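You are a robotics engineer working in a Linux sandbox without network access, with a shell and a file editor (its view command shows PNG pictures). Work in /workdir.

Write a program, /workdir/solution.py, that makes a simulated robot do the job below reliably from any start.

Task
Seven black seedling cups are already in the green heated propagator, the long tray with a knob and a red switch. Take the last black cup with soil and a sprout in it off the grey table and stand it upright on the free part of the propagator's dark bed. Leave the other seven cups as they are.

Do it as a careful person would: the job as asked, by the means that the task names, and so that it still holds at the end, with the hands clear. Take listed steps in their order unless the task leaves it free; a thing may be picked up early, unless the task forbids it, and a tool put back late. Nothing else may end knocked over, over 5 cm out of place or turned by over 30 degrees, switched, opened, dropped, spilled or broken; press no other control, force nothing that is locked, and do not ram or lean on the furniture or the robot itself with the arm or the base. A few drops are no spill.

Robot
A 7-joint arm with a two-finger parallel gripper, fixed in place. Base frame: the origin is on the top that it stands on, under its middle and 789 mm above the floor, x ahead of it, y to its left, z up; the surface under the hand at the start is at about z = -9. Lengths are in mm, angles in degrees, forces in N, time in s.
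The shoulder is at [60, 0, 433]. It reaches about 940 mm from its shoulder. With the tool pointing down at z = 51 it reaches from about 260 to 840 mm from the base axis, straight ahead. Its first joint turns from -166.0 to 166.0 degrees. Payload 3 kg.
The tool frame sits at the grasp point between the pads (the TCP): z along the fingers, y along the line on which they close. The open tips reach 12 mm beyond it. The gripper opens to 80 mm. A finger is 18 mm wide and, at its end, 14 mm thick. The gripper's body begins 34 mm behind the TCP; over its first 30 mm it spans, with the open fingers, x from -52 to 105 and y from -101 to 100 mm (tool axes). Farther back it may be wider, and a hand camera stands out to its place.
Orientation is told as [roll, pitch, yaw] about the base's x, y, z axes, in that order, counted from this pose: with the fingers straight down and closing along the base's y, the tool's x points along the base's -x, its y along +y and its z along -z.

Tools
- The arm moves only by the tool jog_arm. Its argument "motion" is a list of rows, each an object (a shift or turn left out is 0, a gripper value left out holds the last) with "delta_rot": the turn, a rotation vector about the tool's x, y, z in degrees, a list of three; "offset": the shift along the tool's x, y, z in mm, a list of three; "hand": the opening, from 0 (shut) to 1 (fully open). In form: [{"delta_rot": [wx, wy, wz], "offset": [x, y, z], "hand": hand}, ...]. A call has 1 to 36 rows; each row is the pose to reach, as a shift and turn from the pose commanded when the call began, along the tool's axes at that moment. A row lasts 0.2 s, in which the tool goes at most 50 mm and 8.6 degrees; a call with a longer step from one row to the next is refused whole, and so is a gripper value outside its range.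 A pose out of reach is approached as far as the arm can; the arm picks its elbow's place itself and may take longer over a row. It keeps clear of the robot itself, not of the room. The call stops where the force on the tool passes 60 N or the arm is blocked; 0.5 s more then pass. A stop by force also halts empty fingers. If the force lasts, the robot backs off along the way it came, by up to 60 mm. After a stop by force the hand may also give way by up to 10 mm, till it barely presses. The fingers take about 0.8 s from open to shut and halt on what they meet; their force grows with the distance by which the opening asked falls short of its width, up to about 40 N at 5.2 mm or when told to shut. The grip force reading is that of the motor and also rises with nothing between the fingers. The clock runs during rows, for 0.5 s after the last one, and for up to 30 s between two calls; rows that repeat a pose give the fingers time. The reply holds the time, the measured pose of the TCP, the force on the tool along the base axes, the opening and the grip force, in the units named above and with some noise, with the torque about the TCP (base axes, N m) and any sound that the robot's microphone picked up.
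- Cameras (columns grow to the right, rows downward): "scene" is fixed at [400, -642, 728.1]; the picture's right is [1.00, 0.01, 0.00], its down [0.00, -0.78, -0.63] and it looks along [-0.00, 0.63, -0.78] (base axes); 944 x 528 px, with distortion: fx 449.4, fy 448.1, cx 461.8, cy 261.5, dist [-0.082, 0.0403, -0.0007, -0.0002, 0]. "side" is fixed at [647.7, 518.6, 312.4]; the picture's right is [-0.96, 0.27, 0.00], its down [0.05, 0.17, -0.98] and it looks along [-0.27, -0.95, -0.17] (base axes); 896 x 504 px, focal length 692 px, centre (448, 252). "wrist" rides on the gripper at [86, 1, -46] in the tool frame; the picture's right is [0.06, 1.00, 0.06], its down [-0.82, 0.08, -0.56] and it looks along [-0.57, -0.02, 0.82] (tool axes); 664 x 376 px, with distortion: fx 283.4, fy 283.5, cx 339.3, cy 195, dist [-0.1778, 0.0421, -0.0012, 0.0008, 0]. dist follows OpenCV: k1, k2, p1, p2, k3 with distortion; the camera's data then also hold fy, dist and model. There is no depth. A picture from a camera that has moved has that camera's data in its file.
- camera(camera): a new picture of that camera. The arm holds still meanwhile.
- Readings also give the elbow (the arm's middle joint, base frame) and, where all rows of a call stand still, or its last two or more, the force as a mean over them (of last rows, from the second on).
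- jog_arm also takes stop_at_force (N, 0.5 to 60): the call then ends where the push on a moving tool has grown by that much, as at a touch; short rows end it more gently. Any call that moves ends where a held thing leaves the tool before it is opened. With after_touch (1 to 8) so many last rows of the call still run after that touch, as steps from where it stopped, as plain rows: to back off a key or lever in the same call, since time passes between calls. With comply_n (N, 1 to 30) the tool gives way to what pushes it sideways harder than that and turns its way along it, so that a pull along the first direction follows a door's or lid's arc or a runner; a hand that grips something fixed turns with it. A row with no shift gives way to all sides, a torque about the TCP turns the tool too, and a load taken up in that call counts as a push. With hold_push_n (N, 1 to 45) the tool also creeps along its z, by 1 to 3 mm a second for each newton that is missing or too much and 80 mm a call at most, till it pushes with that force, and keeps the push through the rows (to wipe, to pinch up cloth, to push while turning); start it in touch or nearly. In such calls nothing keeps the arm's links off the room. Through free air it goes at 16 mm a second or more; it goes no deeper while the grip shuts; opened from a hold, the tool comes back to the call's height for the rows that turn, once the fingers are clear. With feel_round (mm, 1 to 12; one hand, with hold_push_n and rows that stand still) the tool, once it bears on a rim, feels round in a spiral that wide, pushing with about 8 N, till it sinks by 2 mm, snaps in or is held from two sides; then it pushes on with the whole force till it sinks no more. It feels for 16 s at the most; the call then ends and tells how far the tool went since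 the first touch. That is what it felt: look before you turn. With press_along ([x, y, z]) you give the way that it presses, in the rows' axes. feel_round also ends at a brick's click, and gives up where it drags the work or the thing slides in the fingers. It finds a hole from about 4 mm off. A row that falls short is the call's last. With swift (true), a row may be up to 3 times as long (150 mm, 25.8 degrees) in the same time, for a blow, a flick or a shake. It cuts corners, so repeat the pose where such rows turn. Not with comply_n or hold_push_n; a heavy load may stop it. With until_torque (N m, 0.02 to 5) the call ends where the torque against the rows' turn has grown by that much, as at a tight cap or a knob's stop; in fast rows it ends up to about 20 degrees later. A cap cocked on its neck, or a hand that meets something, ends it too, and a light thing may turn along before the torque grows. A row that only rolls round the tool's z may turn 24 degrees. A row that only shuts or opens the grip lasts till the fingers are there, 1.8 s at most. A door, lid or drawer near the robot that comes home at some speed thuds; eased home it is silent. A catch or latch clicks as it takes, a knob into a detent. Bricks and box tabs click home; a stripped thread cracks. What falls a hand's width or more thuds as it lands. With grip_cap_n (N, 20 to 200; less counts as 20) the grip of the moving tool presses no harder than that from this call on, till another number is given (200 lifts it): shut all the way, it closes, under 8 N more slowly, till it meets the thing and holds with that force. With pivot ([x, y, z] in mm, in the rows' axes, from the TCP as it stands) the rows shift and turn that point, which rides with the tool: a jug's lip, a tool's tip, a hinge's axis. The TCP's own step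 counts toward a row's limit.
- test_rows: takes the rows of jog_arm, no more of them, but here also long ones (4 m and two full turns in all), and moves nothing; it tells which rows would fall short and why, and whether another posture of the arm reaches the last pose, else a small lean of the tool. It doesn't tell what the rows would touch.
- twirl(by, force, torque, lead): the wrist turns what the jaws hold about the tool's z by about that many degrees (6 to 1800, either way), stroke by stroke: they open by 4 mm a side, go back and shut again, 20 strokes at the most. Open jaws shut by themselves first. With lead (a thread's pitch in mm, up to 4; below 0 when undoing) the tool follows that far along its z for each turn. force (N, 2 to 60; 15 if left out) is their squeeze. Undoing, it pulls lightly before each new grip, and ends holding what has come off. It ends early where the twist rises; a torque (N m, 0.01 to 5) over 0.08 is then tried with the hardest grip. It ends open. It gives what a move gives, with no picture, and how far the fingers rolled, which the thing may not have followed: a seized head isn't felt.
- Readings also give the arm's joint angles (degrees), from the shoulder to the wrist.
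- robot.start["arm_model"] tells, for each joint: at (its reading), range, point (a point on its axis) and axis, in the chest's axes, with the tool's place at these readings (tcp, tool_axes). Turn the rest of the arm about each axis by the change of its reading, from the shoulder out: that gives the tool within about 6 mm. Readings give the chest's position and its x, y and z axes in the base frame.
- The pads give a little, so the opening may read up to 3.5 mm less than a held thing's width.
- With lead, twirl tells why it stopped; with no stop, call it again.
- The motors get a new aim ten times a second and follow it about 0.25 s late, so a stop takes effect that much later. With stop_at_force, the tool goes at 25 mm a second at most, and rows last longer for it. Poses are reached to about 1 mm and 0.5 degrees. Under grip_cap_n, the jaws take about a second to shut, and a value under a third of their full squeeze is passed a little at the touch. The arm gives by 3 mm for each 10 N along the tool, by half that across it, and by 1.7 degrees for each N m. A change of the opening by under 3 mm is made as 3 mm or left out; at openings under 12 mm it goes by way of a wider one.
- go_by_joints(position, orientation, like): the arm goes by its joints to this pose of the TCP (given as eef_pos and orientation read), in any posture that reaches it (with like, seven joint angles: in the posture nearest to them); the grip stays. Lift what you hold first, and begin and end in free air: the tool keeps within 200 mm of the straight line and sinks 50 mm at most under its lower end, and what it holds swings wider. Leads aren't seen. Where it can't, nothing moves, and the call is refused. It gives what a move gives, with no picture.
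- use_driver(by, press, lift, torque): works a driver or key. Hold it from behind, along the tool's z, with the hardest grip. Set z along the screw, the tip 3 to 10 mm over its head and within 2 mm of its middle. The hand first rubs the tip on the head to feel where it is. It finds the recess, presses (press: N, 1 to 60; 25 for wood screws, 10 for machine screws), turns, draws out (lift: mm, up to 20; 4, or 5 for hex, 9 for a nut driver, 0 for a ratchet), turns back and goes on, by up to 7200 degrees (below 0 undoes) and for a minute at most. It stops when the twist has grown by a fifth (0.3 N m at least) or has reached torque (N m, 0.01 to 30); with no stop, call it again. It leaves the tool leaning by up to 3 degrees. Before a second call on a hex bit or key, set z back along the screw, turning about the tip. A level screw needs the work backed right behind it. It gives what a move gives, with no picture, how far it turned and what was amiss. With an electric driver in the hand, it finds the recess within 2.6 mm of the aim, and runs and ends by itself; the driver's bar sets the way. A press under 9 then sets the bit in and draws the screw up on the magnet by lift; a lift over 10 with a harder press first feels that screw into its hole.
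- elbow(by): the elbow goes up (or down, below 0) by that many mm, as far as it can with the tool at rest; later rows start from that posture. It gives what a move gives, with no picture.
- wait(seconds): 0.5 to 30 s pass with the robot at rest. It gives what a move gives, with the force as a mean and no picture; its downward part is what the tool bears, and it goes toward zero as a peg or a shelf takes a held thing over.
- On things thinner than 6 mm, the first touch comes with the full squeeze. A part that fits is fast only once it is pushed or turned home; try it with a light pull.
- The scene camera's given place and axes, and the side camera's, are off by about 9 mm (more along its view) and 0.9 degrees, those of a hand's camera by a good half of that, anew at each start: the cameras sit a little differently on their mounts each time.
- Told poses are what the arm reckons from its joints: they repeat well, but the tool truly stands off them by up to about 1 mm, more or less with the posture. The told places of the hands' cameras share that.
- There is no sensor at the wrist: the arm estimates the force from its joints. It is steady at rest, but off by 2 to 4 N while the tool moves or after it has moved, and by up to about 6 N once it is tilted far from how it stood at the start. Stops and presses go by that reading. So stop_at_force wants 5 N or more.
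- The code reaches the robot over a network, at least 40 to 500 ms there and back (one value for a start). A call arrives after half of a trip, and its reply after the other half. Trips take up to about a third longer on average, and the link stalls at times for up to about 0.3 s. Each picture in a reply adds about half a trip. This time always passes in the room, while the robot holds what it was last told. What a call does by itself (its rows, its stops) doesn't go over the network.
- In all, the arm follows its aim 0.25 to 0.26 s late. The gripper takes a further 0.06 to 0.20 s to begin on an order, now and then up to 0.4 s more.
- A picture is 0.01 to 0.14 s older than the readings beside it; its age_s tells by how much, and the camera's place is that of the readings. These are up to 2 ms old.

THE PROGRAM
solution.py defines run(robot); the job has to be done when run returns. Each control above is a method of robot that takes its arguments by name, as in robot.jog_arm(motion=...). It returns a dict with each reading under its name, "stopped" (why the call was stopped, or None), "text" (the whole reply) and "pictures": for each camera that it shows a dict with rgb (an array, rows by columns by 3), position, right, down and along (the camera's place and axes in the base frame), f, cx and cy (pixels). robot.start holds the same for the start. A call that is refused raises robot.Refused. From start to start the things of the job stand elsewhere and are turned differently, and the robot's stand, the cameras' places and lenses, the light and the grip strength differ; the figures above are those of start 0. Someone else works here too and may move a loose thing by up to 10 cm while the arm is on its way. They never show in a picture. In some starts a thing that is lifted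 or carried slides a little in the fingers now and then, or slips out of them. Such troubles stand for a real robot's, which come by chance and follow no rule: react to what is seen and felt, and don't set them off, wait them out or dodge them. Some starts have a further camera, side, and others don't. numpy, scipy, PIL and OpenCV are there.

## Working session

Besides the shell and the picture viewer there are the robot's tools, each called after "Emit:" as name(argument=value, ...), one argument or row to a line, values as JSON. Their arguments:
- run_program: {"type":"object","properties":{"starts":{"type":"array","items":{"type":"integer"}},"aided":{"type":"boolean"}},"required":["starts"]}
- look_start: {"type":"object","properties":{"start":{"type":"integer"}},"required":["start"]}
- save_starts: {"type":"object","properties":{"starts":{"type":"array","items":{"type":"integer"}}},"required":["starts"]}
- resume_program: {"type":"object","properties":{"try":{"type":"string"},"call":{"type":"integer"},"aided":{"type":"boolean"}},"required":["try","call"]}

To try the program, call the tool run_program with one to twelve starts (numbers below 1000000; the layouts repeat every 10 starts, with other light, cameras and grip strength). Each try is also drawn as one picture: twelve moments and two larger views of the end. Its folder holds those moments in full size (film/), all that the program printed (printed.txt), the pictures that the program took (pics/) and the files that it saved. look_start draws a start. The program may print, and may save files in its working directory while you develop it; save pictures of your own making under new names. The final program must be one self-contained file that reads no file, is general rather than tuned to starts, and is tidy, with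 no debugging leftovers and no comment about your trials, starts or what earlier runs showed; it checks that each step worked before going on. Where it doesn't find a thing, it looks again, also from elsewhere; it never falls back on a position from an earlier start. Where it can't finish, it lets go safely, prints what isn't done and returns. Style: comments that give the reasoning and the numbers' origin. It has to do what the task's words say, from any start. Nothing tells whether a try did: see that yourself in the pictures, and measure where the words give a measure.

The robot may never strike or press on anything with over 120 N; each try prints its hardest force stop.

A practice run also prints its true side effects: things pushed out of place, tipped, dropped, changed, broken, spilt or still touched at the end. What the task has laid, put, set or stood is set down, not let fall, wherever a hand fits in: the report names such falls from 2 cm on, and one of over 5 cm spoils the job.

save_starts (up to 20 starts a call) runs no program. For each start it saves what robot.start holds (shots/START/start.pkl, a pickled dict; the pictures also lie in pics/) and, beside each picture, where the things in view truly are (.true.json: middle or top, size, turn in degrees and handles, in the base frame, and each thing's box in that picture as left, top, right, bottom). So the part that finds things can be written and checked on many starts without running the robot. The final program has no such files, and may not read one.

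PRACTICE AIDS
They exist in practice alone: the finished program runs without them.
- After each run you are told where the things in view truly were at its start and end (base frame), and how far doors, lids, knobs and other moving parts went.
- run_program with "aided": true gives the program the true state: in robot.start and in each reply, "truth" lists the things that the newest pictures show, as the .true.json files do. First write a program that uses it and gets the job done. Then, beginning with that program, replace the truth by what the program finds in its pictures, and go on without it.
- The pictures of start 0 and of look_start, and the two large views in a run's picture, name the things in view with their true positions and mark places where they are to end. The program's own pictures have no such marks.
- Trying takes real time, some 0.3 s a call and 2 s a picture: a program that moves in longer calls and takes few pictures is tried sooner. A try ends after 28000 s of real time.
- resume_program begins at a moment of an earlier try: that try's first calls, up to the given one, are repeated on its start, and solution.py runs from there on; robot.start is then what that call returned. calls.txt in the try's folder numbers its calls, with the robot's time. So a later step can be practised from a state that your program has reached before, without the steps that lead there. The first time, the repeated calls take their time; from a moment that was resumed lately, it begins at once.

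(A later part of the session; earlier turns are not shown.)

Emit:
run_program(
  starts=[200,201,202,203,204,205,206,207,208,209],
)

```text
start 200: the program ran to its end; ended at 78 s after 39 calls; force stops 0; side effects: none; picture: runs/031_start200/film.png
truly, at the start (base frame, mm): dark sprout seedling cup middle [19.0, -311.0, 5.0], turned -16.0 degrees; propagator bed top [605.0, -358.0, 13.0], turned 175.0 degrees; lettuce drawer middle [55.0, -641.0, 84.0], slid to 0.0 (shut 0.0, open 83.0); basil drawer middle [55.0, -641.0, 19.0], slid to 0.0 (shut 0.0, open 83.0); radish drawer middle [137.0, -693.0, 84.0], slid to 0.0 (shut 0.0, open 83.0); damp paper round middle [-91.0, -622.0, -5.0], its own corners [[-62.0, -598.0, -5.0], [-115.0, -593.0, -5.0], [-120.0, -647.0, -5.0], [-67.0, -651.0, -5.0]], 100% lying open; petri dish middle [-91.0, -622.0, -2.0], turned 175.0 degrees; seed chest middle [135.0, -696.0, 59.0], turned 148.0 degrees; pen pot middle [-62.0, -732.0, 38.0], turned -167.0 degrees; leek drawer middle [137.0, -693.0, 19.0], slid to 0.0 (shut 0.0, open 83.0); seed packet middle [145.0, -347.0, -5.0], its own corners [[203.0, -320.0, -7.0], [126.0, -284.0, -7.0], [88.0, -373.0, -4.0], [160.0, -414.0, -3.0]], 100% lying open; sprouts plant label middle [-217.0, -576.0, -9.0], turned 173.0 degrees; cabbage drawer middle [220.0, -745.0, 84.0], slid to 0.0 (shut 0.0, open 83.0); kale plant label middle [-226.0, -602.0, -9.0], turned 174.0 degrees; lab beaker middle [275.0, -621.0, 38.0], turned -92.0 degrees; leek plant label middle [-234.0, -629.0, -9.0], turned 175.0 degrees
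truly, at the end (base frame, mm): dark sprout seedling cup middle [529.0, -333.0, 27.0], turned 46.0 degrees; propagator bed top [605.0, -358.0, 13.0], turned 175.0 degrees; thermostat dial middle [407.0, -328.0, 48.0], turned to 0.0 degrees (shut 0.0, open 270.0); propagator switch middle [413.0, -265.0, 44.0], turned to -12.0 degrees (shut -12.0, open 12.0); heated propagator middle [566.0, -354.0, 18.0], turned 175.0 degrees; seedling cup middle [615.0, -359.0, 27.0], turned 175.0 degrees; seedling cup middle [576.0, -410.0, 27.0], turned 175.0 degrees; seedling cup middle [650.0, -307.0, 27.0], turned 175.0 degrees; seedling cup middle [640.0, -416.0, 27.0], turned 175.0 degrees; seedling cup middle [680.0, -364.0, 27.0], turned 175.0 degrees; seedling cup middle [715.0, -312.0, 27.0], turned 175.0 degrees; seedling cup middle [705.0, -422.0, 27.0], turned 175.0 degrees; desk fan vanes middle [429.0, -676.0, 182.0], turned to 0.0 degrees (shut 0.0, open 180.0)
truly, parts that move: lettuce drawer slides from 0 (shut) to 83 (open) mm: 0 at the start, 0 to 0 on the way, 0 at the end; basil drawer slides from 0 (shut) to 83 (open) mm: 0 at the start, 0 to 0 on the way, 0 at the end; radish drawer slides from 0 (shut) to 83 (open) mm: 0 at the start, 0 to 0 on the way, 0 at the end; leek drawer slides from 0 (shut) to 83 (open) mm: 0 at the start, 0 to 0 on the way, 0 at the end; cabbage drawer slides from 0 (shut) to 83 (open) mm: 0 at the start, 0 to 0 on the way, 0 at the end; propagator switch turns from -12 (shut) to 12 (open) degrees: -12 at the start, -12 to -12 on the way, -12 at the end; thermostat dial turns from 0 (shut) to 270 (open) degrees: 0 at the start, 0 to 0 on the way, 0 at the end; desk fan vanes turns from 0 (shut) to 180 (open) degrees: 0 at the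 start, 0 to 0 on the way, 0 at the end
The cup stands on the propagator's bed.

start 201: the program ran to its end; ended at 77 s after 40 calls; force stops 0; side effects: none; picture: runs/031_start201/film.png
truly, at the start (base frame, mm): dark sprout seedling cup middle [308.0, 202.0, 11.0], turned -124.0 degrees; propagator bed top [99.0, -625.0, 19.0], turned 86.0 degrees; seedling cup middle [46.0, -596.0, 33.0], turned 86.0 degrees; seedling cup middle [99.0, -635.0, 33.0], turned 86.0 degrees; heated propagator middle [102.0, -585.0, 24.0], turned 86.0 degrees; seedling cup middle [42.0, -661.0, 33.0], turned 86.0 degrees; propagator pointer middle [45.0, -421.0, 46.0], turned to 0.0 degrees (shut -125.0, open 125.0); thermostat dial middle [125.0, -426.0, 54.0], turned to 0.0 degrees (shut 0.0, open 270.0); seedling cup middle [94.0, -700.0, 33.0], turned 86.0 degrees; seedling cup middle [152.0, -669.0, 33.0], turned 86.0 degrees; propagator switch middle [188.0, -431.0, 50.0], turned to -12.0 degrees (shut -12.0, open 12.0); seedling cup middle [37.0, -726.0, 33.0], turned 86.0 degrees; desk fan vanes middle [-222.0, -455.0, 188.0], turned to 0.0 degrees (shut 0.0, open 180.0); seedling cup middle [147.0, -734.0, 33.0], turned 86.0 degrees; desk fan speed dial middle [-213.0, -451.0, 44.0], turned to 0.0 degrees (shut 0.0, open 120.0); desk fan middle [-270.0, -477.0, 140.0], turned 114.0 degrees
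truly, at the end (base frame, mm): dark sprout seedling cup middle [124.0, -536.0, 33.0], turned 69.0 degrees; propagator bed top [99.0, -625.0, 19.0], turned 86.0 degrees; thermostat dial middle [125.0, -426.0, 54.0], turned to 0.0 degrees (shut 0.0, open 270.0); propagator switch middle [188.0, -431.0, 50.0], turned to -12.0 degrees (shut -12.0, open 12.0); seedling cup middle [46.0, -596.0, 33.0], turned 86.0 degrees; heated propagator middle [102.0, -585.0, 24.0], turned 86.0 degrees; seedling cup middle [99.0, -635.0, 33.0], turned 86.0 degrees; seedling cup middle [42.0, -661.0, 33.0], turned 86.0 degrees; seedling cup middle [152.0, -669.0, 33.0], turned 86.0 degrees; desk fan vanes middle [-222.0, -455.0, 188.0], turned to 0.0 degrees (shut 0.0, open 180.0); seedling cup middle [94.0, -700.0, 33.0], turned 86.0 degrees; seedling cup middle [37.0, -726.0, 33.0], turned 86.0 degrees; seedling cup middle [147.0, -734.0, 33.0], turned 86.0 degrees; jar lid middle [264.0, -234.0, 91.0], turned -109.0 degrees; desk fan speed dial middle [-213.0, -451.0, 44.0], turned to 0.0 degrees (shut 0.0, open 120.0); bean seed jar middle [264.0, -234.0, 46.0], turned -109.0 degrees
truly, parts that move: propagator pointer turns from -125 (shut) to 125 (open) degrees: 0 at the start, 0 to 0 on the way, 0 at the end; thermostat dial turns from 0 (shut) to 270 (open) degrees: 0 at the start, 0 to 0 on the way, 0 at the end; propagator switch turns from -12 (shut) to 12 (open) degrees: -12 at the start, -12 to -12 on the way, -12 at the end; desk fan vanes turns from 0 (shut) to 180 (open) degrees: 0 at the start, 0 to 0 on the way, 0 at the end; desk fan speed dial turns from 0 (shut) to 120 (open) degrees: 0 at the start, 0 to 0 on the way, 0 at the end; grow lamp switch turns from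 -12 (shut) to 12 (open) degrees: -12 at the start, -12 to -12 on the way, -12 at the end; tweezer arm turns from 0 (shut) to 8 (open) degrees: -0 at the start, -0 to -0 on the way, -0 at the end
The cup stands on the propagator's bed.

start 202: the program ran to its end; ended at 81 s after 38 calls; force stops 0; side effects: none; picture: runs/031_start202/film.png
truly, at the start (base frame, mm): dark sprout seedling cup middle [306.0, 119.0, 12.0], turned 74.0 degrees; propagator bed top [780.0, 514.0, 20.0], turned -128.0 degrees; jar lid middle [705.0, 118.0, 92.0], turned 51.0 degrees; seed packet middle [519.0, 135.0, 2.0], its own corners [[528.0, 199.0, 0.0], [457.0, 154.0, 0.0], [510.0, 74.0, 3.0], [584.0, 111.0, 4.0]], 100% lying open; bean seed jar middle [705.0, 118.0, 47.0], turned 51.0 degrees; damp paper round middle [620.0, -213.0, 2.0], its own corners [[616.0, -176.0, 2.0], [583.0, -218.0, 2.0], [625.0, -251.0, 2.0], [658.0, -209.0, 2.0]], 100% lying open; petri dish middle [620.0, -213.0, 5.0], turned -128.0 degrees; damp paper towel middle [294.0, -163.0, -2.0], its own corners [[282.0, -85.0, -2.0], [215.0, -194.0, -1.0], [303.0, -244.0, -1.0], [372.0, -134.0, -2.0]], 100% lying open; sprouts plant label middle [512.0, -293.0, -2.0], turned -130.0 degrees; lettuce drawer middle [810.0, -144.0, 91.0], slid to 0.0 (shut 0.0, open 83.0); kale plant label middle [530.0, -315.0, -2.0], turned -129.0 degrees; tweezer arm middle [351.0, -305.0, 2.0], turned to -0.0 degrees (shut 0.0, open 8.0); pen pot middle [746.0, -254.0, 49.0], turned -98.0 degrees; tweezers middle [340.0, -313.0, 2.0], turned 88.0 degrees; leek plant label middle [547.0, -336.0, -2.0], turned -128.0 degrees; basil drawer middle [810.0, -144.0, 26.0], slid to 0.0 (shut 0.0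, open 83.0)
truly, at the end (base frame, mm): dark sprout seedling cup middle [718.0, 454.0, 34.0], turned -97.0 degrees; propagator bed top [780.0, 514.0, 20.0], turned -128.0 degrees; thermostat dial middle [647.0, 365.0, 55.0], turned to 0.0 degrees (shut 0.0, open 270.0); propagator switch middle [598.0, 404.0, 51.0], turned to -12.0 degrees (shut -12.0, open 12.0); heated propagator middle [756.0, 483.0, 25.0], turned -128.0 degrees; seedling cup middle [808.0, 460.0, 34.0], turned -128.0 degrees; seedling cup middle [787.0, 522.0, 34.0], turned -128.0 degrees; seedling cup middle [762.0, 580.0, 34.0], turned -128.0 degrees; seedling cup middle [848.0, 511.0, 34.0], turned -128.0 degrees; seedling cup middle [827.0, 573.0, 34.0], turned -128.0 degrees; jar lid middle [705.0, 118.0, 92.0], turned 51.0 degrees; seedling cup middle [802.0, 631.0, 34.0], turned -128.0 degrees; desk fan vanes middle [950.0, 193.0, 189.0], turned to 0.0 degrees (shut 0.0, open 180.0); seedling cup middle [889.0, 563.0, 34.0], turned -128.0 degrees; bean seed jar middle [705.0, 118.0, 47.0], turned 51.0 degrees
truly, parts that move: lettuce drawer slides from 0 (shut) to 83 (open) mm: 0 at the start, 0 to 0 on the way, 0 at the end; tweezer arm turns from 0 (shut) to 8 (open) degrees: -0 at the start, -0 to -0 on the way, -0 at the end; basil drawer slides from 0 (shut) to 83 (open) mm: 0 at the start, 0 to 0 on the way, 0 at the end; propagator switch turns from -12 (shut) to 12 (open) degrees: -12 at the start, -12 to -12 on the way, -12 at the end; thermostat dial turns from 0 (shut) to 270 (open) degrees: 0 at the start, 0 to 0 on the way, 0 at the end; desk fan vanes turns from 0 (shut) to 180 (open) degrees: 0 at the start, 0 to 0 on the way, 0 at the end; propagator pointer turns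 from -125 (shut) to 125 (open) degrees: 0 at the start, 0 to 0 on the way, 0 at the end; desk fan speed dial turns from 0 (shut) to 120 (open) degrees: 0 at the start, 0 to 0 on the way, 0 at the end
The cup stands on the propagator's bed.

start 203: the program ran to its end; ended at 74 s after 37 calls; force stops 0; side effects: none; picture: runs/031_start203/film.png
truly, at the start (base frame, mm): dark sprout seedling cup middle [391.0, 231.0, 9.0], turned -76.0 degrees; propagator bed top [810.0, 545.0, 17.0], turned -130.0 degrees; propagator switch middle [624.0, 440.0, 48.0], turned to -12.0 degrees (shut -12.0, open 12.0)
truly, at the end (base frame, mm): dark sprout seedling cup middle [732.0, 488.0, 31.0], turned 106.0 degrees; propagator bed top [810.0, 545.0, 17.0], turned -130.0 degrees; thermostat dial middle [672.0, 399.0, 52.0], turned to 0.0 degrees (shut 0.0, open 270.0); propagator switch middle [624.0, 440.0, 48.0], turned to -12.0 degrees (shut -12.0, open 12.0); heated propagator middle [784.0, 514.0, 22.0], turned -130.0 degrees; seedling cup middle [836.0, 490.0, 31.0], turned -130.0 degrees; seedling cup middle [816.0, 552.0, 31.0], turned -130.0 degrees; seedling cup middle [793.0, 611.0, 31.0], turned -130.0 degrees; jar lid middle [755.0, 139.0, 89.0], turned -101.0 degrees; seedling cup middle [878.0, 540.0, 31.0], turned -130.0 degrees; seedling cup middle [858.0, 602.0, 31.0], turned -130.0 degrees; desk fan vanes middle [969.0, 218.0, 186.0], turned to 0.0 degrees (shut 0.0, open 180.0); jar lid middle [669.0, 747.0, 89.0], turned -179.0 degrees; seedling cup middle [835.0, 660.0, 31.0], turned -130.0 degrees; pea seed jar middle [755.0, 139.0, 44.0], turned -101.0 degrees; seedling cup middle [919.0, 590.0, 31.0], turned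 -130.0 degrees
truly, parts that move: propagator switch turns from -12 (shut) to 12 (open) degrees: -12 at the start, -12 to -12 on the way, -12 at the end; thermostat dial turns from 0 (shut) to 270 (open) degrees: 0 at the start, 0 to 0 on the way, 0 at the end; desk fan vanes turns from 0 (shut) to 180 (open) degrees: 0 at the start, 0 to 0 on the way, 0 at the end; propagator pointer turns from -125 (shut) to 125 (open) degrees: 0 at the start, 0 to 0 on the way, 0 at the end
The cup stands on the propagator's bed.

start 204: the program ran to its end; ended at 89 s after 43 calls; force stops 0; side effects: none; picture: runs/031_start204/film.png
truly, at the start (base frame, mm): dark sprout seedling cup middle [97.0, -315.0, 12.0], turned -8.0 degrees; propagator bed top [196.0, 471.0, 20.0], turned -87.0 degrees; desk fan vanes middle [536.0, 341.0, 188.0], turned to 0.0 degrees (shut 0.0, open 180.0); propagator pointer middle [275.0, 275.0, 47.0], turned to 0.0 degrees (shut -125.0, open 125.0); desk fan speed dial middle [527.0, 336.0, 45.0], turned to 0.0 degrees (shut 0.0, open 120.0); desk fan middle [581.0, 368.0, 141.0], turned -59.0 degrees; thermostat dial middle [194.0, 271.0, 55.0], turned to 0.0 degrees (shut 0.0, open 270.0); seedling cup middle [252.0, 449.0, 34.0], turned -87.0 degrees; heated propagator middle [198.0, 431.0, 25.0], turned -87.0 degrees; propagator switch middle [132.0, 267.0, 51.0], turned to -12.0 degrees (shut -12.0, open 12.0); seedling cup middle [249.0, 514.0, 34.0], turned -87.0 degrees; seedling cup middle [195.0, 481.0, 34.0], turned -87.0 degrees; cabbage drawer middle [642.0, 192.0, 91.0], slid to 0.0 (shut 0.0, open 83.0); seedling cup middle [192.0, 546.0, 34.0], turned -87.0 degrees; seedling cup middle [245.0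, 579.0, 34.0], turned -87.0 degrees; seedling cup middle [139.0, 508.0, 34.0], turned -87.0 degrees
truly, at the end (base frame, mm): dark sprout seedling cup middle [187.0, 387.0, 34.0], turned 147.0 degrees; propagator bed top [196.0, 471.0, 20.0], turned -87.0 degrees; seedling cup middle [252.0, 449.0, 34.0], turned -87.0 degrees; seedling cup middle [195.0, 481.0, 34.0], turned -87.0 degrees; thermostat dial middle [194.0, 271.0, 55.0], turned to 0.0 degrees (shut 0.0, open 270.0); heated propagator middle [198.0, 431.0, 25.0], turned -87.0 degrees; propagator switch middle [132.0, 267.0, 51.0], turned to -12.0 degrees (shut -12.0, open 12.0); seedling cup middle [139.0, 508.0, 34.0], turned -87.0 degrees; seedling cup middle [249.0, 514.0, 34.0], turned -87.0 degrees; seedling cup middle [192.0, 546.0, 34.0], turned -87.0 degrees; seedling cup middle [135.0, 573.0, 34.0], turned -87.0 degrees; seedling cup middle [245.0, 579.0, 34.0], turned -87.0 degrees; desk fan vanes middle [536.0, 341.0, 188.0], turned to 0.0 degrees (shut 0.0, open 180.0); grow lamp switch middle [284.0, 789.0, 284.0], turned to -12.0 degrees (shut -12.0, open 12.0); heated propagator plug middle [113.0, 805.0, 168.0], turned 3.0 degrees; desk fan speed dial middle [527.0, 336.0, 45.0], turned to 0.0 degrees (shut 0.0, open 120.0)
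truly, parts that move: desk fan vanes turns from 0 (shut) to 180 (open) degrees: 0 at the start, 0 to 0 on the way, 0 at the end; propagator pointer turns from -125 (shut) to 125 (open) degrees: 0 at the start, 0 to 0 on the way, 0 at the end; desk fan speed dial turns from 0 (shut) to 120 (open) degrees: 0 at the start, 0 to 0 on the way, 0 at the end; thermostat dial turns from 0 (shut) to 270 (open) degrees: 0 at the start, 0 to 0 on the way, 0 at the end; propagator switch turns from -12 (shut) to 12 (open) degrees: -12 at the start, -12 to -12 on the way, -12 at the end; cabbage drawer slides from 0 (shut) to 83 (open) mm: 0 at the start, 0 to 0 on the way, 0 at the end; grow lamp switch turns from -12 (shut) to 12 (open) degrees: -12 at the start, -12 to -12 on the way, -12 at the end; lettuce drawer slides from 0 (shut) to 83 (open) mm: 0 at the start, 0 to 0 on the way, 0 at the end
The cup stands on the propagator's bed.

start 205: the program ran to its end; ended at 80 s after 38 calls; force stops 0; side effects: none; picture: runs/031_start205/film.png
truly, at the start (base frame, mm): dark sprout seedling cup middle [393.0, 223.0, 13.0], turned 12.0 degrees; propagator bed top [832.0, 522.0, 20.0], turned -132.0 degrees; seed packet middle [546.0, 160.0, 2.0], its own corners [[560.0, 223.0, 0.0], [485.0, 183.0, 0.0], [533.0, 100.0, 4.0], [609.0, 132.0, 4.0]], 100% lying open; pen pot middle [359.0, 408.0, 44.0], turned 29.0 degrees; propagator switch middle [642.0, 423.0, 52.0], turned to -12.0 degrees (shut -12.0, open 12.0); thermostat dial middle [689.0, 381.0, 55.0], turned to 0.0 degrees (shut 0.0, open 270.0); lab beaker middle [737.0, 130.0, 46.0], turned 89.0 degrees; heated propagator middle [805.0, 492.0, 25.0], turned -132.0 degrees
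truly, at the end (base frame, mm): dark sprout seedling cup middle [749.0, 466.0, 35.0], turned -168.0 degrees; propagator bed top [832.0, 522.0, 20.0], turned -132.0 degrees; thermostat dial middle [689.0, 381.0, 55.0], turned to 0.0 degrees (shut 0.0, open 270.0); propagator switch middle [642.0, 423.0, 52.0], turned to -12.0 degrees (shut -12.0, open 12.0); heated propagator middle [805.0, 492.0, 25.0], turned -132.0 degrees; seedling cup middle [856.0, 466.0, 35.0], turned -132.0 degrees; seedling cup middle [839.0, 529.0, 35.0], turned -132.0 degrees; seedling cup middle [818.0, 588.0, 35.0], turned -132.0 degrees; jar lid middle [580.0, 697.0, 92.0], turned -95.0 degrees; seedling cup middle [900.0, 515.0, 35.0], turned -132.0 degrees; seedling cup middle [882.0, 577.0, 35.0], turned -132.0 degrees; desk fan vanes middle [980.0, 190.0, 189.0], turned to 0.0 degrees (shut 0.0, open 180.0); lab beaker middle [737.0, 130.0, 46.0], turned 89.0 degrees; seedling cup middle [861.0, 636.0, 35.0], turned -132.0 degrees; bean seed jar middle [580.0, 697.0, 47.0], turned -95.0 degrees; seedling cup middle [943.0, 563.0, 35.0], turned -132.0 degrees
truly, parts that move: propagator switch turns from -12 (shut) to 12 (open) degrees: -12 at the start, -12 to -12 on the way, -12 at the end; thermostat dial turns from 0 (shut) to 270 (open) degrees: 0 at the start, 0 to 0 on the way, 0 at the end; desk fan vanes turns from 0 (shut) to 180 (open) degrees: 0 at the start, 0 to 0 on the way, 0 at the end; tweezer arm turns from 0 (shut) to 8 (open) degrees: -0 at the start, -0 to -0 on the way, -0 at the end; propagator pointer turns from -125 (shut) to 125 (open) degrees: 0 at the start, 0 to 0 on the way, 0 at the end
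The cup stands on the propagator's bed.

start 206: the program ran to its end; ended at 72 s after 38 calls; force stops 0; side effects: none; picture: runs/031_start206/film.png
truly, at the start (base frame, mm): dark sprout seedling cup middle [331.0, 150.0, 11.0], turned 26.0 degrees; propagator bed top [856.0, 477.0, 18.0], turned -135.0 degrees; jar lid middle [249.0, 274.0, 90.0], turned 104.0 degrees; bean seed jar middle [249.0, 274.0, 45.0], turned 104.0 degrees; propagator switch middle [662.0, 388.0, 50.0], turned to -12.0 degrees (shut -12.0, open 12.0); thermostat dial middle [707.0, 344.0, 53.0], turned to 0.0 degrees (shut 0.0, open 270.0); seed packet middle [553.0, 130.0, 0.0], its own corners [[570.0, 192.0, -2.0], [493.0, 156.0, -2.0], [537.0, 70.0, 2.0], [615.0, 99.0, 2.0]], 100% lying open
truly, at the end (base frame, mm): dark sprout seedling cup middle [774.0, 422.0, 33.0], turned -138.0 degrees; propagator bed top [856.0, 477.0, 18.0], turned -135.0 degrees; thermostat dial middle [707.0, 344.0, 53.0], turned to 0.0 degrees (shut 0.0, open 270.0); propagator switch middle [662.0, 388.0, 50.0], turned to -12.0 degrees (shut -12.0, open 12.0); heated propagator middle [828.0, 449.0, 23.0], turned -135.0 degrees; seedling cup middle [877.0, 421.0, 33.0], turned -135.0 degrees; seedling cup middle [863.0, 484.0, 33.0], turned -135.0 degrees; seedling cup middle [845.0, 544.0, 33.0], turned -135.0 degrees; seedling cup middle [923.0, 467.0, 33.0], turned -135.0 degrees; seedling cup middle [909.0, 530.0, 33.0], turned -135.0 degrees; desk fan vanes middle [988.0, 138.0, 187.0], turned to 0.0 degrees (shut 0.0, open 180.0); seedling cup middle [891.0, 590.0, 33.0], turned -135.0 degrees; seedling cup middle [969.0, 513.0, 33.0], turned -135.0 degrees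; seed packet middle [553.0, 130.0, 0.0], its own corners [[570.0, 192.0, -2.0], [493.0, 156.0, -2.0], [537.0, 70.0, 2.0], [615.0, 99.0, 2.0]], 100% lying open
truly, parts that move: propagator switch turns from -12 (shut) to 12 (open) degrees: -12 at the start, -12 to -12 on the way, -12 at the end; thermostat dial turns from 0 (shut) to 270 (open) degrees: 0 at the start, 0 to 0 on the way, 0 at the end; desk fan vanes turns from 0 (shut) to 180 (open) degrees: 0 at the start, 0 to 0 on the way, 0 at the end; tweezer arm turns from 0 (shut) to 8 (open) degrees: -0 at the start, -0 to -0 on the way, -0 at the end; desk fan speed dial turns from 0 (shut) to 120 (open) degrees: 0 at the start, 0 to 0 on the way, 0 at the end; propagator pointer turns from -125 (shut) to 125 (open) degrees: 0 at the start, 0 to 0 on the way, 0 at the end; grow lamp switch turns from -12 (shut) to 12 (open) degrees: -12 at the start, -12 to -12 on the way, -12 at the end
The cup stands on the propagator's bed.

start 207: the program ran to its end; ended at 83 s after 37 calls; force stops 0; side effects: none; picture: runs/031_start207/film.png
truly, at the start (base frame, mm): dark sprout seedling cup middle [236.0, 357.0, 10.0], turned -60.0 degrees; propagator bed top [512.0, -345.0, 18.0], turned 133.0 degrees; thermostat dial middle [386.0, -190.0, 53.0], turned to 0.0 degrees (shut 0.0, open 270.0); propagator switch middle [432.0, -147.0, 49.0], turned to -12.0 degrees (shut -12.0, open 12.0); heated propagator middle [485.0, -316.0, 23.0], turned 133.0 degrees; seedling cup middle [455.0, -364.0, 32.0], turned 133.0 degrees; seedling cup middle [519.0, -352.0, 32.0], turned 133.0 degrees; jar lid middle [438.0, 31.0, 90.0], turned 121.0 degrees; seedling cup middle [580.0,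 -337.0, 32.0], turned 133.0 degrees; seedling cup middle [499.0, -412.0, 32.0], turned 133.0 degrees; seedling cup middle [563.0, -400.0, 32.0], turned 133.0 degrees; seedling cup middle [624.0, -385.0, 32.0], turned 133.0 degrees; pea seed jar middle [438.0, 31.0, 45.0], turned 121.0 degrees; desk fan vanes middle [168.0, -461.0, 186.0], turned to 0.0 degrees (shut 0.0, open 180.0); seedling cup middle [543.0, -460.0, 32.0], turned 133.0 degrees
truly, at the end (base frame, mm): dark sprout seedling cup middle [465.0, -261.0, 32.0], turned -156.0 degrees; propagator bed top [512.0, -345.0, 18.0], turned 133.0 degrees; thermostat dial middle [386.0, -190.0, 53.0], turned to 0.0 degrees (shut 0.0, open 270.0); propagator switch middle [432.0, -147.0, 49.0], turned to -12.0 degrees (shut -12.0, open 12.0); seedling cup middle [455.0, -364.0, 32.0], turned 133.0 degrees; heated propagator middle [485.0, -316.0, 23.0], turned 133.0 degrees; seedling cup middle [519.0, -352.0, 32.0], turned 133.0 degrees; seedling cup middle [499.0, -412.0, 32.0], turned 133.0 degrees; seedling cup middle [580.0, -337.0, 32.0], turned 133.0 degrees; desk fan vanes middle [168.0, -461.0, 186.0], turned to 0.0 degrees (shut 0.0, open 180.0); seedling cup middle [563.0, -400.0, 32.0], turned 133.0 degrees; seedling cup middle [543.0, -460.0, 32.0], turned 133.0 degrees; seedling cup middle [624.0, -385.0, 32.0], turned 133.0 degrees; jar lid middle [438.0, 31.0, 90.0], turned 121.0 degrees; pea seed jar middle [438.0, 31.0, 45.0], turned 121.0 degrees; desk fan speed dial middle [171.0, -452.0, 43.0], turned to 0.0 degrees (shut 0.0, open 120.0)
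truly, parts that move: thermostat dial turns from 0 (shut) to 270 (open) degrees: 0 at the start, 0 to 0 on the way, 0 at the end; propagator switch turns from -12 (shut) to 12 (open) degrees: -12 at the start, -12 to -12 on the way, -12 at the end; desk fan vanes turns from 0 (shut) to 180 (open) degrees: 0 at the start, 0 to 0 on the way, 0 at the end; propagator pointer turns from -125 (shut) to 125 (open) degrees: 0 at the start, 0 to 0 on the way, 0 at the end; desk fan speed dial turns from 0 (shut) to 120 (open) degrees: 0 at the start, 0 to 0 on the way, 0 at the end
The cup stands on the propagator's bed.

start 208: the program ran to its end; ended at 73 s after 38 calls; force stops 0; side effects: none; picture: runs/031_start208/film.png
truly, at the start (base frame, mm): dark sprout seedling cup middle [298.0, 187.0, 6.0], turned 140.0 degrees; propagator bed top [836.0, 404.0, 14.0], turned -139.0 degrees; propagator switch middle [637.0, 329.0, 45.0], turned to -12.0 degrees (shut -12.0, open 12.0); seed packet middle [510.0, 79.0, -4.0], its own corners [[531.0, 139.0, -6.0], [452.0, 108.0, -6.0], [490.0, 20.0, -3.0], [570.0, 43.0, -3.0]], 100% lying open; thermostat dial middle [678.0, 281.0, 49.0], turned to 0.0 degrees (shut 0.0, open 270.0)
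truly, at the end (base frame, mm): dark sprout seedling cup middle [762.0, 358.0, 28.0], turned -51.0 degrees; propagator bed top [836.0, 404.0, 14.0], turned -139.0 degrees; thermostat dial middle [678.0, 281.0, 49.0], turned to 0.0 degrees (shut 0.0, open 270.0); propagator switch middle [637.0, 329.0, 45.0], turned to -12.0 degrees (shut -12.0, open 12.0); heated propagator middle [807.0, 378.0, 19.0], turned -139.0 degrees; seedling cup middle [854.0, 346.0, 28.0], turned -139.0 degrees; seedling cup middle [844.0, 411.0, 28.0], turned -139.0 degrees; seedling cup middle [830.0, 472.0, 28.0], turned -139.0 degrees; seedling cup middle [903.0, 389.0, 28.0], turned -139.0 degrees; seedling cup middle [893.0, 453.0, 28.0], turned -139.0 degrees; desk fan vanes middle [945.0, 57.0, 183.0], turned to 0.0 degrees (shut 0.0, open 180.0); seedling cup middle [879.0, 515.0, 28.0], turned -139.0 degrees; seedling cup middle [952.0, 432.0, 28.0], turned -139.0 degrees
truly, parts that move: propagator switch turns from -12 (shut) to 12 (open) degrees: -12 at the start, -12 to -12 on the way, -12 at the end; thermostat dial turns from 0 (shut) to 270 (open) degrees: 0 at the start, 0 to 0 on the way, 0 at the end; desk fan vanes turns from 0 (shut) to 180 (open) degrees: 0 at the start, 0 to 0 on the way, 0 at the end; tweezer arm turns from 0 (shut) to 8 (open) degrees: -0 at the start, -0 to -0 on the way, -0 at the end; desk fan speed dial turns from 0 (shut) to 120 (open) degrees: 0 at the start, 0 to 0 on the way, 0 at the end; propagator pointer turns from -125 (shut) to 125 (open) degrees: 0 at the start, 0 to 0 on the way, 0 at the end; grow lamp switch turns from -12 (shut) to 12 (open) degrees: -12 at the start, -12 to -12 on the way, -12 at the end
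The cup stands on the propagator's bed.

start 209: the program ran to its end; ended at 78 s after 38 calls; force stops 0; side effects: none; picture: runs/031_start209/film.png
truly, at the start (base frame, mm): dark sprout seedling cup middle [477.0, 36.0, 8.0], turned -155.0 degrees; propagator bed top [831.0, 481.0, 16.0], turned -134.0 degrees; seed packet middle [534.0, 129.0, -3.0], its own corners [[550.0, 191.0, -5.0], [474.0, 153.0, -4.0], [519.0, 69.0, -1.0], [596.0, 98.0, -1.0]], 100% lying open; thermostat dial middle [684.0, 345.0, 51.0], turned to 0.0 degrees (shut 0.0, open 270.0); propagator switch middle [638.0, 389.0, 47.0], turned to -12.0 degrees (shut -12.0, open 12.0); heated propagator middle [803.0, 453.0, 21.0], turned -134.0 degrees
truly, at the end (base frame, mm): dark sprout seedling cup middle [761.0, 428.0, 30.0], turned 51.0 degrees; propagator bed top [831.0, 481.0, 16.0], turned -134.0 degrees; thermostat dial middle [684.0, 345.0, 51.0], turned to 0.0 degrees (shut 0.0, open 270.0); propagator switch middle [638.0, 389.0, 47.0], turned to -12.0 degrees (shut -12.0, open 12.0); heated propagator middle [803.0, 453.0, 21.0], turned -134.0 degrees; seedling cup middle [853.0, 425.0, 30.0], turned -134.0 degrees; seedling cup middle [838.0, 488.0, 30.0], turned -134.0 degrees; seedling cup middle [819.0, 548.0, 30.0], turned -134.0 degrees; seedling cup middle [898.0, 472.0, 30.0], turned -134.0 degrees; seedling cup middle [883.0, 535.0, 30.0], turned -134.0 degrees; desk fan vanes middle [969.0, 145.0, 184.0], turned to 0.0 degrees (shut 0.0, open 180.0); seedling cup middle [864.0, 595.0, 30.0], turned -134.0 degrees; seedling cup middle [943.0, 519.0, 30.0], turned -134.0 degrees; seed packet middle [534.0, 129.0, -3.0], its own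 corners [[550.0, 191.0, -5.0], [474.0, 153.0, -4.0], [519.0, 69.0, -1.0], [596.0, 98.0, -1.0]], 100% lying open
truly, parts that move: thermostat dial turns from 0 (shut) to 270 (open) degrees: 0 at the start, 0 to 0 on the way, 0 at the end; propagator switch turns from -12 (shut) to 12 (open) degrees: -12 at the start, -12 to -12 on the way, -12 at the end; desk fan vanes turns from 0 (shut) to 180 (open) degrees: 0 at the start, 0 to 0 on the way, 0 at the end; lettuce drawer slides from 0 (shut) to 83 (open) mm: 0 at the start, 0 to 0 on the way, 0 at the end; radish drawer slides from 0 (shut) to 83 (open) mm: 0 at the start, 0 to 0 on the way, 0 at the end; basil drawer slides from 0 (shut) to 83 (open) mm: 0 at the start, 0 to 0 on the way, 0 at the end; leek drawer slides from 0 (shut) to 83 (open) mm: 0 at the start, 0 to 0 on the way, 0 at the end; cabbage drawer slides from 0 (shut) to 83 (open) mm: 0 at the start, 0 to 0 on the way, 0 at the end
The cup stands on the propagator's bed.
```

```bash
cd /workdir && python3 - <<'EOF'
import glob, cv2, numpy as np
ims=[]
for d in sorted(glob.glob("runs/031_*")):
    im=cv2.imread(sorted(glob.glob(d+"/pics/*wrist.png"))[-1])
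    im=cv2.resize((255*(im/255.)**0.6).astype(np.uint8)[:, 82:582],(320,240))
    cv2.putText(im,d[-3:],(5,232),0,0.6,(0,0,255),2); ims.append(im)
cv2.imwrite("m31.png",np.vstack([np.hstack(ims[:5]),np.hstack(ims[5:])]))
EOF
```

```text
(no output)
```

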